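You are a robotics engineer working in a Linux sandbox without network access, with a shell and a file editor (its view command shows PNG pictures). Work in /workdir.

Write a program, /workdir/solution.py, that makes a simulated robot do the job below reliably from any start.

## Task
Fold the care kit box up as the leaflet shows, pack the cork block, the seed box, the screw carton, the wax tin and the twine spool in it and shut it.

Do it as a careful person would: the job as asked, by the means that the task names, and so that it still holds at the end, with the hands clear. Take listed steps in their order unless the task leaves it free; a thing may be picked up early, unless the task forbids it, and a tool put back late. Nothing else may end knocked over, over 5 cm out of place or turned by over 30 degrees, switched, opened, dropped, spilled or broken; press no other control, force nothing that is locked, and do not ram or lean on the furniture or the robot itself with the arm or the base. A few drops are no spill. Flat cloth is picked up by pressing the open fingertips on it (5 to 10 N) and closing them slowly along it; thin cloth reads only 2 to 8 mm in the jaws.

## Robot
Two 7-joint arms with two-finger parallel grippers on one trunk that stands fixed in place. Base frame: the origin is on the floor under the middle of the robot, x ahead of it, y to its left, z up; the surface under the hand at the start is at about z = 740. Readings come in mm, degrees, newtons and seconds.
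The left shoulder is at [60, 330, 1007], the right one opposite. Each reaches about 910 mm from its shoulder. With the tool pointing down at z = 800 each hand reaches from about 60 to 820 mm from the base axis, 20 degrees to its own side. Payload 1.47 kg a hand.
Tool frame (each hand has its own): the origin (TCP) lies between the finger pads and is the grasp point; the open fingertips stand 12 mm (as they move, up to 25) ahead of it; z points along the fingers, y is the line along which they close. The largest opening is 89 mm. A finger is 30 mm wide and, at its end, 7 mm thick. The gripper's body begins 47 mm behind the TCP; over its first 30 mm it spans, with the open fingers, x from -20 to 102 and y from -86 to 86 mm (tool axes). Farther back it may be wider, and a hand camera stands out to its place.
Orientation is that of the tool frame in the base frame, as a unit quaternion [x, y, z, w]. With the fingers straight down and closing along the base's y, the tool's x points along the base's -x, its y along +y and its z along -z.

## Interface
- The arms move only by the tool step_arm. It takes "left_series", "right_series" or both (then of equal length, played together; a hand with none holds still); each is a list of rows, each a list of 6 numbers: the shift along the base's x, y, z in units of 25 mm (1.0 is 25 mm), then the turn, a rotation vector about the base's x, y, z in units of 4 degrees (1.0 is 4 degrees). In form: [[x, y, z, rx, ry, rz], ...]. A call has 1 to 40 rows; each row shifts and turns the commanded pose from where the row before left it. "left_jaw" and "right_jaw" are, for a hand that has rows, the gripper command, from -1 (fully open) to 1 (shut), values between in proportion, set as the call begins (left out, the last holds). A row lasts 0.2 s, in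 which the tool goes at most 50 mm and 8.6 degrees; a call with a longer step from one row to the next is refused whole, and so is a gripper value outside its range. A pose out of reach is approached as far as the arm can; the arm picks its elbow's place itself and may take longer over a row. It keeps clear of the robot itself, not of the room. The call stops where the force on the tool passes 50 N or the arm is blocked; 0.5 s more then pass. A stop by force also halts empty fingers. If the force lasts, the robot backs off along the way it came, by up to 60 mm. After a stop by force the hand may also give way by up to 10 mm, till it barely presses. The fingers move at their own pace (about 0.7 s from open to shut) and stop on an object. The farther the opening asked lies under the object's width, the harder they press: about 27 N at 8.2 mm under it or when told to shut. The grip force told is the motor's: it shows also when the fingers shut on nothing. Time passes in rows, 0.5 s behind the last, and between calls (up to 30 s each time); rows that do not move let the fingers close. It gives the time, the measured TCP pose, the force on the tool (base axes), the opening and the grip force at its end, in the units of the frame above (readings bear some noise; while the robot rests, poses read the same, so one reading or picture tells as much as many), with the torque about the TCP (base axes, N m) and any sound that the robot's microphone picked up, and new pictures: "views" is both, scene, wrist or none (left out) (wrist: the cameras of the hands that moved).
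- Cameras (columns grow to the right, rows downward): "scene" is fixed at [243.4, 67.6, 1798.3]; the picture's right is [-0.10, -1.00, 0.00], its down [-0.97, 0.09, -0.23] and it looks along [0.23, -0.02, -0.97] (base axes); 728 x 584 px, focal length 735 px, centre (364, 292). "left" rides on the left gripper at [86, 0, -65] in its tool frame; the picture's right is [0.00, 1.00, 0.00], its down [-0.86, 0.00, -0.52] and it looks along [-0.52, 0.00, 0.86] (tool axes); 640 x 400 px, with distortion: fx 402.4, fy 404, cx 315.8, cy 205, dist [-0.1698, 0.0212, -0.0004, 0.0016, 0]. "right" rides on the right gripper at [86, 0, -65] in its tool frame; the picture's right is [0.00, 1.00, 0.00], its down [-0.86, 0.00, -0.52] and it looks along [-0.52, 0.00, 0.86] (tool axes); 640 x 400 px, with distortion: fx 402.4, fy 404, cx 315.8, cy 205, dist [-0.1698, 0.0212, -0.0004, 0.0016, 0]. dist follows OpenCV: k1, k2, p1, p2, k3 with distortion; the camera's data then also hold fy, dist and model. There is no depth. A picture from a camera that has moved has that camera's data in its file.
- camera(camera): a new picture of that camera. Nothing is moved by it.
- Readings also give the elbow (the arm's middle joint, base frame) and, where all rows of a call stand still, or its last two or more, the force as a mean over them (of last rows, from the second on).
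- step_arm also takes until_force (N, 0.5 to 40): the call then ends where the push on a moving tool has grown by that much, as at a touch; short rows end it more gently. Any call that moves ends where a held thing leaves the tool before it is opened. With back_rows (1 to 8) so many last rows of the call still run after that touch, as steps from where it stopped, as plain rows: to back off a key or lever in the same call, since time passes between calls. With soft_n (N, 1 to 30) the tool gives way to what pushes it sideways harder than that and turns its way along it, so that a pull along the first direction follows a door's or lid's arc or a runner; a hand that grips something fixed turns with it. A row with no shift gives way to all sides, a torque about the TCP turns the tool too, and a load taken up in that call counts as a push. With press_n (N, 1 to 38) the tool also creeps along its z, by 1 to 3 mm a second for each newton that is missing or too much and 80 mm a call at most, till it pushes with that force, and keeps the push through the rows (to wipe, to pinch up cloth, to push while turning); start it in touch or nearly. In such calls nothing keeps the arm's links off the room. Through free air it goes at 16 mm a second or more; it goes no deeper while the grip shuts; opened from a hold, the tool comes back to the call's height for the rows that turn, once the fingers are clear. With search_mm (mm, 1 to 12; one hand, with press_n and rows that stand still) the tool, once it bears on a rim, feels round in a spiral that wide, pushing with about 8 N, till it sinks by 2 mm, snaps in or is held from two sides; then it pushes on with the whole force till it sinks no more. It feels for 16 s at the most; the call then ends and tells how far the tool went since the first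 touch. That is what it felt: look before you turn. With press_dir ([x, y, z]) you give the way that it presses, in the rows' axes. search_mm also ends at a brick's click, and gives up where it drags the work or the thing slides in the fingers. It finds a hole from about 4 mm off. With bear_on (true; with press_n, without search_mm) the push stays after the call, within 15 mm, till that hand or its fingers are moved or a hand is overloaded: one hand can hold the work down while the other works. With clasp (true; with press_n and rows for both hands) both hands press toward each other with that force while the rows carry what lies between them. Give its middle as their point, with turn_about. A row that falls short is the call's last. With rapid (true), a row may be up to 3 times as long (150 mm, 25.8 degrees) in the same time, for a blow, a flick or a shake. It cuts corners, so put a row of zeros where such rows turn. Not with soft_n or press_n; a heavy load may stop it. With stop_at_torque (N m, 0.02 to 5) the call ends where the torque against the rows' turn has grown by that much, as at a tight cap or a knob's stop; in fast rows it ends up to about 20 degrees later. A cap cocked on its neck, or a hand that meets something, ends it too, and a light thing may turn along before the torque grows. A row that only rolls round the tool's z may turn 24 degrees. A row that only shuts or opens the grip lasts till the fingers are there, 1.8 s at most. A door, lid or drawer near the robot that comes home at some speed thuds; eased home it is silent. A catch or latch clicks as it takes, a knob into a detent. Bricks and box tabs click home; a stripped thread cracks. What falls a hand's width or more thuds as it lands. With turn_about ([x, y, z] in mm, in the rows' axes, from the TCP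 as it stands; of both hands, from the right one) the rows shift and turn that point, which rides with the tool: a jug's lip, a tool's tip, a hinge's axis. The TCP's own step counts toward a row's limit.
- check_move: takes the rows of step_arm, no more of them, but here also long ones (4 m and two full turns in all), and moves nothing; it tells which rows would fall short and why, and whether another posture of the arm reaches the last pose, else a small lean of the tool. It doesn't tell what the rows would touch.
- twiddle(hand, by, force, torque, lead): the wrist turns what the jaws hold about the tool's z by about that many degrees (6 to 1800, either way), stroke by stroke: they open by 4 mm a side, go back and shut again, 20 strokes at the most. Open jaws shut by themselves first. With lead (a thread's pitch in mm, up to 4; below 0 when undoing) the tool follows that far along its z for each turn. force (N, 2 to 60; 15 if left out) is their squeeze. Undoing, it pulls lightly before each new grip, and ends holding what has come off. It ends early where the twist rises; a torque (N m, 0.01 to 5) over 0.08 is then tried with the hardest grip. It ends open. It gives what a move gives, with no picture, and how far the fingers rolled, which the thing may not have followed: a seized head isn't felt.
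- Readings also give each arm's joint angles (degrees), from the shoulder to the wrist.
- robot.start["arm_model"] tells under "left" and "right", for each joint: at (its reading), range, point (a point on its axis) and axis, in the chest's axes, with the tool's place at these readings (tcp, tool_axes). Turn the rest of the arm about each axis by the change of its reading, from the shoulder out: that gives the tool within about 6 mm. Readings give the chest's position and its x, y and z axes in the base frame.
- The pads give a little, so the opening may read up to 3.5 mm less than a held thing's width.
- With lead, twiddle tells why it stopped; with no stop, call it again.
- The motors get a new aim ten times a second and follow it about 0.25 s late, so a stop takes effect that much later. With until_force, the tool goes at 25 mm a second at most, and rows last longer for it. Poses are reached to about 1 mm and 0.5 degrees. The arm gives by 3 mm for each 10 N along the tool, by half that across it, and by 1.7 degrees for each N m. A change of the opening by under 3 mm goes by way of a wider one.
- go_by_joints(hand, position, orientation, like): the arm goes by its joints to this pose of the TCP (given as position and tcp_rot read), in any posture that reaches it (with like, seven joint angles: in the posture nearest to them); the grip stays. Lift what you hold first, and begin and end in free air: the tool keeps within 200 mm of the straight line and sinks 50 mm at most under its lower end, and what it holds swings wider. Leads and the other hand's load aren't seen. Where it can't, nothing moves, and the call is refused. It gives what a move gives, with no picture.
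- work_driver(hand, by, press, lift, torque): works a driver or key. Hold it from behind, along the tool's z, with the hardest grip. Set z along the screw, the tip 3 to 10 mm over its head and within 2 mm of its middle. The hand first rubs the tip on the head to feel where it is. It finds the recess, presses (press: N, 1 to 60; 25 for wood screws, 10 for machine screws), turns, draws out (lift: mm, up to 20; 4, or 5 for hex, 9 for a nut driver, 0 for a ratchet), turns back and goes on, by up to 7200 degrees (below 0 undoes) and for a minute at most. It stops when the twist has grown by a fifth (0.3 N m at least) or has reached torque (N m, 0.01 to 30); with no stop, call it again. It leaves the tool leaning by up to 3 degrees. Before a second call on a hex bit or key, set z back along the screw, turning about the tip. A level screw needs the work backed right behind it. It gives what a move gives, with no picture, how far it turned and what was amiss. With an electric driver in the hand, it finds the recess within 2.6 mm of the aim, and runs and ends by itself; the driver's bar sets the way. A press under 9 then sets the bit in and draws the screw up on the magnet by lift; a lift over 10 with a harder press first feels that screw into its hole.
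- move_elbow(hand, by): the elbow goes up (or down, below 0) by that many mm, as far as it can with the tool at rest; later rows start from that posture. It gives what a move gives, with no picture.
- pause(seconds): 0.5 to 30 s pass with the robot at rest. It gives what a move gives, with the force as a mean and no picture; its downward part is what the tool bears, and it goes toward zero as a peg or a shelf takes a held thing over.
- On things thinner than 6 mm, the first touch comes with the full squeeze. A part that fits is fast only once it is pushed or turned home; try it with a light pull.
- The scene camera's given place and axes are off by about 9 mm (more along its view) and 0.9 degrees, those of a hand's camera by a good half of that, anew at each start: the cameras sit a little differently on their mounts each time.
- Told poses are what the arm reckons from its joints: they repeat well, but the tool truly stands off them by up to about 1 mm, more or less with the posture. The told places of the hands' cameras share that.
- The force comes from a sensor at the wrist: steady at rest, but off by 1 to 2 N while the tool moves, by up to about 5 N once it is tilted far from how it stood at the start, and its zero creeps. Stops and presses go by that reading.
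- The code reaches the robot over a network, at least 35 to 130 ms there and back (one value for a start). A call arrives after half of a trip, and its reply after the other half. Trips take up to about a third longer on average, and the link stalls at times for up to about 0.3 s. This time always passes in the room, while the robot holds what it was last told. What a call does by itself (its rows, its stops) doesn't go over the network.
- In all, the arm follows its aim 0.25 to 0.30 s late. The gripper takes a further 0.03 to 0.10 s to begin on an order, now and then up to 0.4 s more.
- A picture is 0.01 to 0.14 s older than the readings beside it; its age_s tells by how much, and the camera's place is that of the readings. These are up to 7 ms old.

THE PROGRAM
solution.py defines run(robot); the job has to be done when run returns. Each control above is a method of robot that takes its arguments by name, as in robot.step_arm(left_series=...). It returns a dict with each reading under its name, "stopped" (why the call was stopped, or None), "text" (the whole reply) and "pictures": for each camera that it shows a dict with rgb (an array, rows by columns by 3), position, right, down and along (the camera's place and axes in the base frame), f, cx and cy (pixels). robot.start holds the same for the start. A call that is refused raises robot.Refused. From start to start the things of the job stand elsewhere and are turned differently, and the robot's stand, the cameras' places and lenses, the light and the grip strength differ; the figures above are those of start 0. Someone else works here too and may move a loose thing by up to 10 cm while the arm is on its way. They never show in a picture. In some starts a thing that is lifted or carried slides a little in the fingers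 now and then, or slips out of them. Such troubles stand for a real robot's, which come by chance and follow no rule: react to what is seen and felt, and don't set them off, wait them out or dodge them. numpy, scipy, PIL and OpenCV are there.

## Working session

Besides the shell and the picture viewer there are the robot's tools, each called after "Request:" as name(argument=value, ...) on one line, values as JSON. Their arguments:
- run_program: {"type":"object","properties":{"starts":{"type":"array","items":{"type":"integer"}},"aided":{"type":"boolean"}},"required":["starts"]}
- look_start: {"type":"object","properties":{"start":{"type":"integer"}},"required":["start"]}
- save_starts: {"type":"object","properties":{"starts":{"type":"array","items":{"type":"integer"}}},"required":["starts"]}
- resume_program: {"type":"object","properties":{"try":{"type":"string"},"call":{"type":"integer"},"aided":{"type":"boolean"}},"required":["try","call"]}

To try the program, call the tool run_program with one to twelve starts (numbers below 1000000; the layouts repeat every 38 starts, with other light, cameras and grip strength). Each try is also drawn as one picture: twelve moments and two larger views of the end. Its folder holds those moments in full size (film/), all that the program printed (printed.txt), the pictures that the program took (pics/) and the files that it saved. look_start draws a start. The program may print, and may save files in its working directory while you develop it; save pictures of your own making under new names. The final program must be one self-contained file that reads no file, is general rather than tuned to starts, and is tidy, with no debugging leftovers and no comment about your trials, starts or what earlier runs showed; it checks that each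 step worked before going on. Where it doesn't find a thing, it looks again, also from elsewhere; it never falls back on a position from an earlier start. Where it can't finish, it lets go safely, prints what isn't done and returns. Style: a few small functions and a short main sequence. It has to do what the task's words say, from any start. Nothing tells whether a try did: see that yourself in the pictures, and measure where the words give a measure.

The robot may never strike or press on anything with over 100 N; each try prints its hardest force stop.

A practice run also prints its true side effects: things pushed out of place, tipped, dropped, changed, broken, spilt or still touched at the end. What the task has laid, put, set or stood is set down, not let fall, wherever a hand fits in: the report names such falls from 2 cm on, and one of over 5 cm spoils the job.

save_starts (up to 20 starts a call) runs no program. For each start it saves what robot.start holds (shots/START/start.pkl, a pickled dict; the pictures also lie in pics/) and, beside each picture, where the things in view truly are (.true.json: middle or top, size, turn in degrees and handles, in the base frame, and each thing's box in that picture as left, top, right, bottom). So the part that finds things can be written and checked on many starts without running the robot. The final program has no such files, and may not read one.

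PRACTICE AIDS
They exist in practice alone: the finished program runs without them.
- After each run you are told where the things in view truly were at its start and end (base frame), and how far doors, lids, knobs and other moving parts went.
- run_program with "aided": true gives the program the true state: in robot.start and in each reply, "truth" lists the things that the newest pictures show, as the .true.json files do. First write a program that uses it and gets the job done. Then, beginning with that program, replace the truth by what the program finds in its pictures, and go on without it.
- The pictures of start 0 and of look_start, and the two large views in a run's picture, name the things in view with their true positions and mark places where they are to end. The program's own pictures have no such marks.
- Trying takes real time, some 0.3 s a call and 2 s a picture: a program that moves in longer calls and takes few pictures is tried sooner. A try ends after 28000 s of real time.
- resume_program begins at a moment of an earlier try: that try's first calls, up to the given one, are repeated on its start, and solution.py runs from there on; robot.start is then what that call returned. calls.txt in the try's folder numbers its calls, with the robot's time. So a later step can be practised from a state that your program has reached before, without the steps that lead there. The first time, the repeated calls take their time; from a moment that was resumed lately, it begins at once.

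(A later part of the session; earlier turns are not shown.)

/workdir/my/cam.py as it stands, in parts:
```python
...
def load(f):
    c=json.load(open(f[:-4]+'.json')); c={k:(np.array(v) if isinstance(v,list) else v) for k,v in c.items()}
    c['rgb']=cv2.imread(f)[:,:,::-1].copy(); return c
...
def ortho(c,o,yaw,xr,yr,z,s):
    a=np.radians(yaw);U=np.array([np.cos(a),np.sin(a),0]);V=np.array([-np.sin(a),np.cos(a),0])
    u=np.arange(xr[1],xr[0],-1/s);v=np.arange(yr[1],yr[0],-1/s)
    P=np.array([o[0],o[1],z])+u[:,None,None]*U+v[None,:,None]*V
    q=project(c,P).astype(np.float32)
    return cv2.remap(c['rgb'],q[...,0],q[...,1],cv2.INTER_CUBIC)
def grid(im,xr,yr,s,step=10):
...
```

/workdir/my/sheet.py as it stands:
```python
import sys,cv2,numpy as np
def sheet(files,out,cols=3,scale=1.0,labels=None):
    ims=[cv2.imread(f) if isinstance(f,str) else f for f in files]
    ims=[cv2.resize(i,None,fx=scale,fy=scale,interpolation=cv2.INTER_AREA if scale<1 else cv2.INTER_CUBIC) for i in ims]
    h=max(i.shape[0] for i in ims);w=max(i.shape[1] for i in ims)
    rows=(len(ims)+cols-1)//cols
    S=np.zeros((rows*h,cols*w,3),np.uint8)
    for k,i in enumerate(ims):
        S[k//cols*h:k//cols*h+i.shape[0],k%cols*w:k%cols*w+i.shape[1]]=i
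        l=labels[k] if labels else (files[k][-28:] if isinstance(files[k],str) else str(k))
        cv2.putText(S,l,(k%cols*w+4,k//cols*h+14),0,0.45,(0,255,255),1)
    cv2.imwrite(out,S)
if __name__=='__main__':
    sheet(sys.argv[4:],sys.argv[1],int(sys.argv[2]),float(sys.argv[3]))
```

View /tmp/s.png

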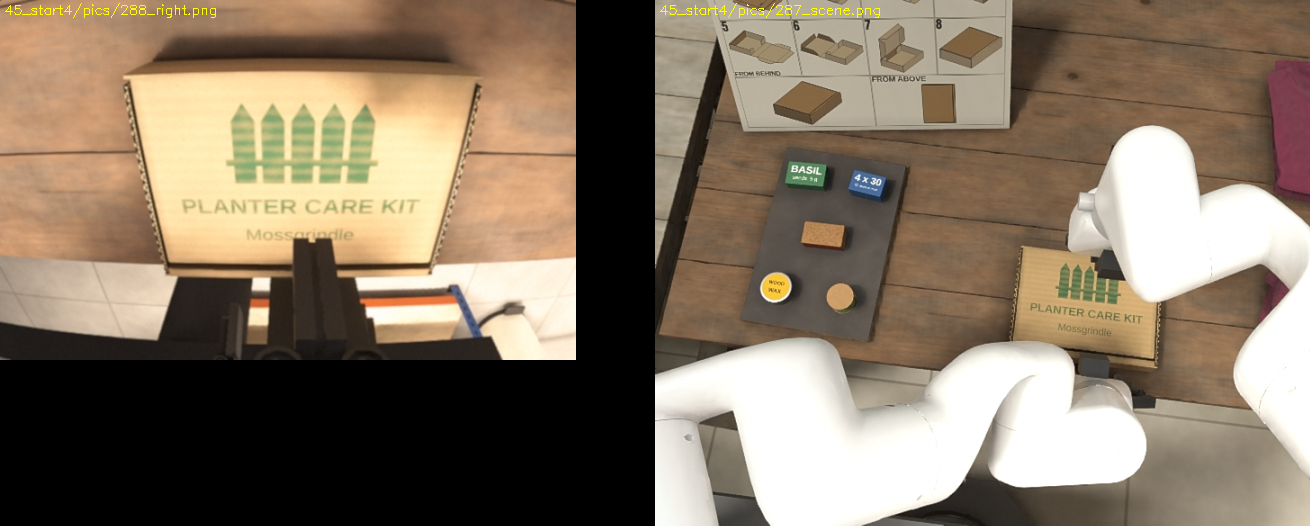

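```bash
cd /workdir; cat my/maps.py; python3 - <<'E'
import json,glob,numpy as np
for s in range(28):
    T={}
    for c in ('scene','left','right'):
        t=json.load(open(f'shots/{s}/pics/000_{c}.true.json'))
        for x in (t['things'] if isinstance(t,dict) else t): T[x['name']]=x
    g=lambda n:(lambda x:'%4d %4d %4d'%(*x.get('centre',x.get('top'))[:2],x.get('yaw',0)+90) if x else '   -    -    -')(T.get(n))
    print('%2d box'%s,g('care kit box'),'| board',g('goods board'),'| leaflet',g('care kit leaflet'),'|',[(k,[int(a) for a in v.get('centre',[0,0])[:2]]) for k,v in T.items() if not any(w in k for w in ('care kit','cork','seed','screw','wax','twine','goods'))])
print(T['care kit leaflet'])
E
```

```text
import sys;sys.path.insert(0,'my')
from cam import *
from sheet import sheet
ims=[]
for i in range(28):
    xr,yr=[250,1000],[-650,450];s=.42
    acc=None
    for cn in ('scene','left','right'):
        c=load(f'shots/{i}/pics/000_{cn}.png')
        if cn!='scene':
            c['rgb'][285:]=0
        im=ortho(c,[0,0],0,xr,yr,740,s)
        if acc is None: acc=im
        else:
            m=cv2.erode((im.sum(2)>0).astype(np.uint8),np.ones((3,3)))>0;acc[m]=im[m]
    acc=np.ascontiguousarray(acc[:,:,::-1])
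    for x in range(300,1000,100): cv2.line(acc,(0,int((xr[1]-x)*s)),(acc.shape[1],int((xr[1]-x)*s)),(0,0,255) if x==400 else (120,120,120),1)
    for y in range(-600,450,100): cv2.line(acc,(int((yr[1]-y)*s),0),(int((yr[1]-y)*s),acc.shape[0]),(0,0,255) if y==0 else (120,120,120),1)
    ims.append(acc)
sheet(ims,'my/a.png',4,1)
 0 box  555 -219    2 | board  541  145  -35 | leaflet    -    -    - | []
 1 box  579 -211    7 | board  548  213  103 | leaflet  821  191   -9 | []
 2 box  544  -78  -25 | board  541  225  145 | leaflet    -    -    - | []
 3 box  530 -230    0 | board  558  105  266 | leaflet    -    -    - | []
 4 box  501 -241    5 | board  540  222   -3 | leaflet    -    -    - | []
 5 box  447 -149  -13 | board  491  182  122 | leaflet    -    -    - | []
 6 box  490 -221    7 | board  533  111  -85 | leaflet    -    -    - | []
 7 box  592 -252  -17 | board  515  143  254 | leaflet  793  147   -6 | []
 8 box  580 -281   -1 | board  577  126  106 | leaflet    -    -    - | []
 9 box  617 -219  -20 | board  608  144  -11 | leaflet    -    -    - | []
10 box  533 -159   14 | board    -    -    - | leaflet    -    -    - | []
11 box  580 -138  -41 | board  523  200  -74 | leaflet    -    -    - | []
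12 box  464 -236  -16 | board  522   88   86 | leaflet    -    -    - | []
13 box  586 -117   25 | board  585  237  252 | leaflet    -    -    - | []
14 box  590 -160  -10 | board  503  154  188 | leaflet    -    -    - | []
15 box  590 -150  -23 | board    -    -    - | leaflet    -    -    - | []
16 box  529 -213  -90 | board  574  142  252 | leaflet    -    -    - | []
17 box  418  -76  -33 | board  460  308  -69 | leaflet    -    -    - | []
18 box  448 -209   10 | board  513  109  105 | leaflet    -    -    - | []
19 box  566 -283   13 | board  604   77  184 | leaflet    -    -    - | []
20 box  581 -106   -6 | board  495  252  209 | leaflet    -    -    - | []
21 box  555 -201  -16 | board  546  152  114 | leaflet    -    -    - | []
22 box  556 -148  -20 | board  559  198  252 | leaflet    -    -    - | []
23 box  570  -20  -20 | board  553  327   90 | leaflet    -    -    - | []
24 box  581 -248   12 | board  561   88   96 | leaflet    -    -    - | []
25 box  622 -258   -8 | board    -    -    - | leaflet    -    -    - | []
26 box  569 -243   -6 | board  560  118  265 | leaflet    -    -    - | []
27 box  566 -110  -23 | board    -    -    - | leaflet    -    -    - | []Traceback (most recent call last):
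  File "<stdin>", line 9, in <module>
KeyError: 'care kit leaflet'
```

```bash
cd /workdir; python3 my/maps.py; python3 -c "
import cv2;a=cv2.imread('my/a.png');print(a.shape);cv2.imwrite('/tmp/a.png',cv2.resize(a,None,fx=.8,fy=.8,interpolation=cv2.INTER_AREA))"
```

```text
(2205, 1848, 3)
```

View /tmp/a.png

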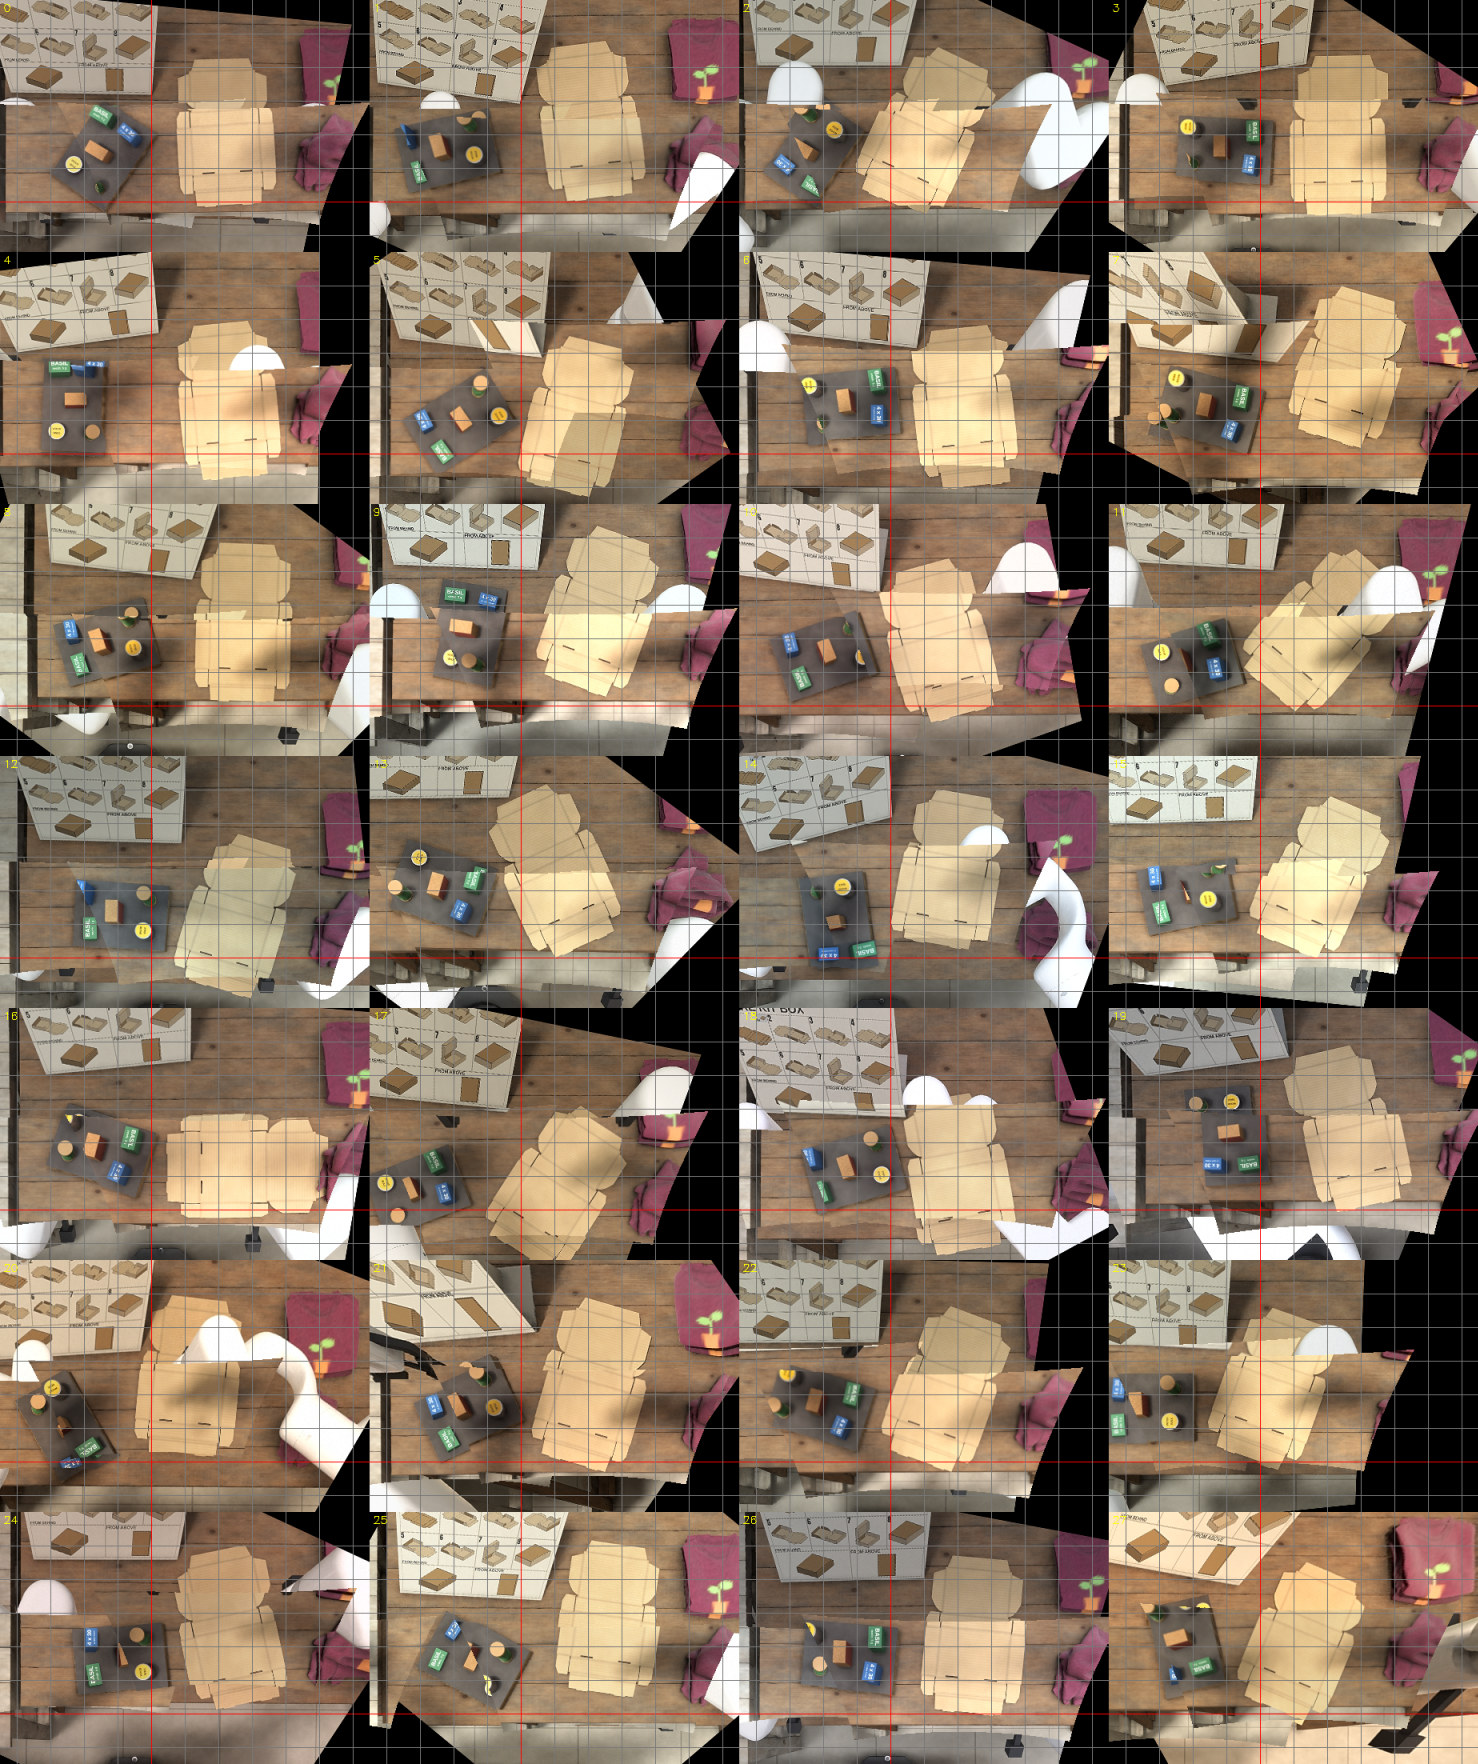

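```bash
cd /workdir
ls runs/020_start4/pics runs/027_start4/pics | grep -E "(left|right).png" | tr '\n' ' '; a=runs/020_start4/pics; python3 my/sheet.py /tmp/s.png 3 0.8 $(ls $a/*_right.png $a/*_left.png | sed -n '1p;2p;4p;6p;7p') $(ls runs/027_start4/pics/*_right.png runs/027_start4/pics/*_left.png| sed -n '1p;4p') shots/12/pics/000_right.png shots/15/pics/000_right.png shots/19/pics/000_right.png shots/27/pics/000_right.png shots/24/pics/000_left.png
```

```text
028_right.png 045_left.png 051_left.png 053_left.png 059_left.png 061_left.png 071_right.png 073_right.png 078_right.png 080_right.png 172_right.png 175_right.png 178_right.png 188_left.png 192_left.png 194_left.png 205_right.png 210_right.png 212_right.png 
```

View /tmp/s.png

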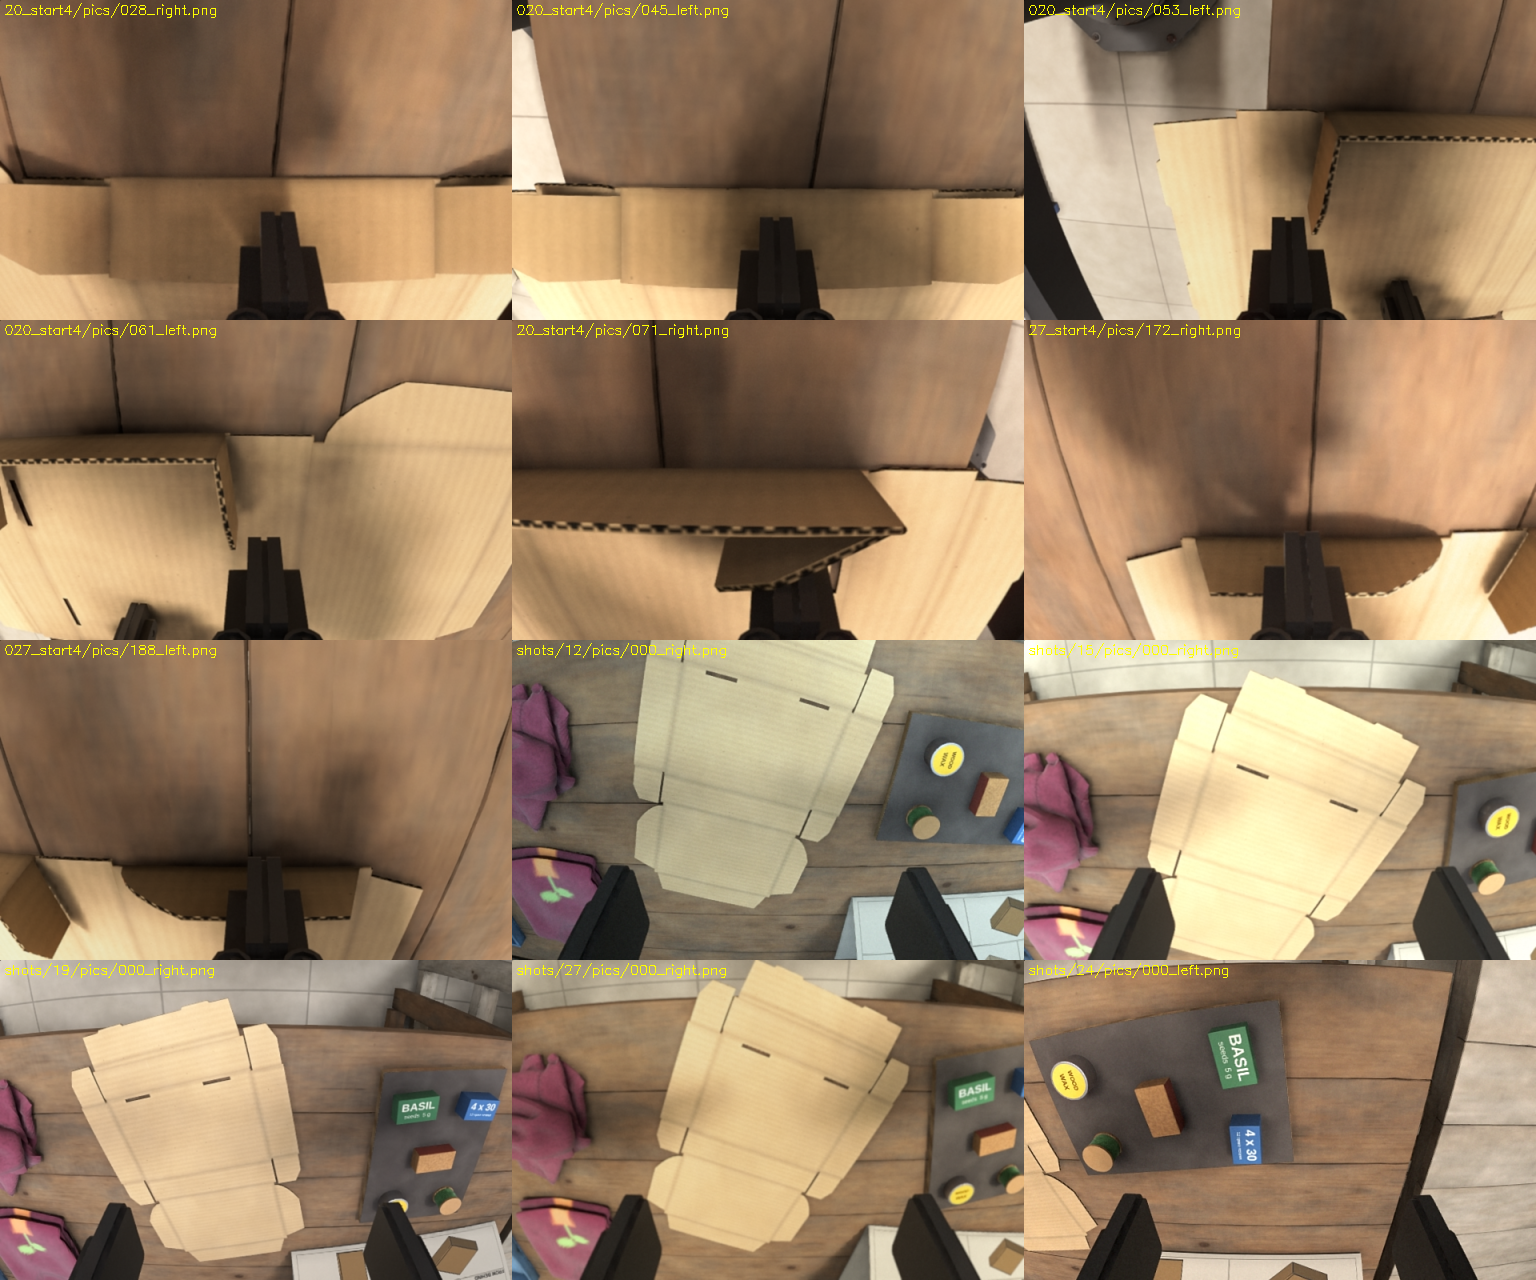

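```bash
cd /workdir; python3 - <<'E'
import json,glob,numpy as np,pickle,collections
S=collections.defaultdict(set)
for s in range(28):
    for c in ('scene','left','right'):
        t=json.load(open(f'shots/{s}/pics/000_{c}.true.json'))
        for x in (t['things'] if isinstance(t,dict) else t):
            S[x['name']].add((tuple(x.get('size',[])),x.get('centre',x.get('top'))[2]))
for k,v in S.items():
    if 'shirt' not in k: print(k,list(v)[:4])
st=pickle.load(open('shots/3/start.pkl','rb'));print([k for k in st]);print({k:v for k,v in st['pictures']['left'].items() if k!='rgb'})
for s in (0,5,9,14,20):
    st=pickle.load(open(f'shots/{s}/start.pkl','rb'));print(st['left_position'],st['right_position'],st['left_tcp_rot'],st['right_tcp_rot'],st['chest position'],st['left_joint angles'])
m=st['arm_model']['left'];print(m['range'],m['point'],m['tcp'])
E
ls runs/004_start6/pics/*.png | wc -l; python3 - <<'E'
import sys;sys.path.insert(0,'/workdir/my')
from cam import *
c=load('/workdir/shots/12/pics/000_right.png')
im=ortho(c,[464,-236],-16,[-190,310],[-170,170],742.7,3)
cv2.imwrite('/tmp/a.png',np.ascontiguousarray(np.rot90(grid(im,[-190,310],[-170,170],3)[:,:,::-1])))
E
```

```text
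care kit box [((203.0, 148.0, 3.0), 741.0), ((203.0, 148.0, 3.0), 742.0)]
cork block [((60.0, 34.0, 22.0), 763.0)]
care kit box inside [((176.0, 111.0), 743.0)]
seed box [((58.0, 36.0, 20.0), 762.0)]
screw carton [((50.0, 32.0, 26.0), 765.0)]
wax tin [((46.0, 46.0, 22.0), 763.0)]
twine spool [((38.0, 38.0, 30.0), 767.0)]
care kit box wall top [((), 742.0), ((), 741.0)]
care kit box inner wall [((), 742.0), ((), 741.0)]
care kit box front wall [((), 742.0), ((), 741.0)]
care kit box left front ear [((), 741.0)]
care kit box left side [((), 741.0)]
care kit box right front ear [((), 742.0), ((), 741.0)]
goods board [((190.0, 280.0, 12.0), 746.0)]
care kit box right side [((), 742.0), ((), 741.0)]
care kit box back wall [((), 742.0), ((), 741.0)]
care kit leaflet [((420.0, 193.0, 265.0), 873.0)]
care kit box left back ear [((), 741.0)]
care kit box lid [((), 741.0)]
care kit box right lid wing [((), 743.0), ((), 741.0)]
care kit box right back ear [((), 741.0)]
care kit box lid flap [((), 741.0)]
care kit box left lid wing [((), 741.0)]
['stopped', 'text', 't', 'left_position', 'left_tcp_rot', 'left_contact_force', 'left_wrist_torque', 'left_finger_gap', 'left_grip_force', 'left_joint angles', 'left_elbow', 'right_position', 'right_tcp_rot', 'right_contact_force', 'right_wrist_torque', 'right_finger_gap', 'right_grip_force', 'right_joint angles', 'right_elbow', 'chest position', 'chest axes', 'pictures', 'arm_model']
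{'position': array([ 399.1,  220.6, 1057.2]), 'right': array([ 8.e-04,  1.e+00, -6.e-04]), 'down': array([ 8.550e-01, -5.000e-04,  5.186e-01]), 'along': array([ 5.186e-01, -8.000e-04, -8.550e-01]), 'f': 402.4, 'cx': 315.8, 'cy': 205.0, 'fy': 404.0, 'dist': array([-0.1698,  0.0212, -0.0004,  0.0016,  0.    ]), 'model': 'radial', 'age_s': 0.052}
[414.1, 207.2, 1070.8] [422.5, -188.5, 1050.4] [0.001, 1.0, -0.001, 0.001] [-0.001, 1.0, 0.001, 0.001] [0.1, -0.1, 1007.0] [37.6, -21.2, -15.2, 120.2, -5.5, 80.2, -155.7]
[410.7, 212.6, 1038.9] [590.6, -228.6, 986.4] [0.001, 1.0, 0.0, 0.0] [0.0, 1.0, 0.0, 0.0] [-0.0, 0.1, 1006.8] [37.8, -22.2, -16.2, 126.1, -6.3, 75.5, -155.7]
[449.5, 200.7, 1001.3] [422.8, -189.1, 1044.9] [0.0, 1.0, 0.0, 0.001] [0.001, 1.0, 0.0, 0.001] [-0.2, -0.2, 1007.1] [34.7, -13.0, -15.0, 124.5, -3.6, 68.1, -158.6]
[444.5, 273.4, 983.5] [528.4, -100.8, 997.8] [0.0, 1.0, 0.0, 0.001] [0.0, 1.0, 0.001, 0.0] [-0.0, -0.0, 1007.4] [55.4, -22.3, -41.9, 130.4, -15.9, 67.4, -158.0]
[453.5, 330.7, 978.0] [498.7, -13.6, 982.3] [0.0, 1.0, 0.0, 0.0] [-0.002, 1.0, -0.002, 0.0] [0.1, -0.0, 1006.9] [66.0, -30.2, -57.0, 129.3, -26.6, 70.4, -157.5]
[[-175.0, 175.0], [-116.0, 118.0], [-175.0, 175.0], [-3.0, 181.0], [-175.0, 175.0], [-95.0, 178.0], [-175.0, 175.0]] [[60.0, 330.0, 0.0], [60.0, 330.0, 0.0], [0.1, 464.9, 253.1], [50.3, 460.2, 267.5], [383.2, 359.9, 217.9], [383.2, 359.9, 217.9], [453.4, 330.8, 120.9]] [453.4, 330.7, -28.9]
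11
```

```bash
cd /workdir; ls; ls my runs | head -100
```

```text
my
pics
runs
shots
solution.py
start0
my:
a.png
b.png
cam.py
close_ok.py
e1.py
lib.py
maps.py
s1.png
s2.png
sheet.py

runs:
003_start1
004_start6
005_start5
006_start5
007_start5
008_start5
009_start6
010_start4
011_start4
012_start4
013_start4
014_start4
015_start4
016_start4
017_start4
018_start4
019_start4
020_start4
021_start4
022_start4
023_start4
024_start4
025_start4
026_start4
027_start4
028_start4
029_start4
030_start4
031_start4
032_start4
033_start4
034_start4
035_start4
036_start4
037_start4
038_start4
039_start4
040_start4
041_start4
042_start4
043_start4
044_start4
045_start4
```

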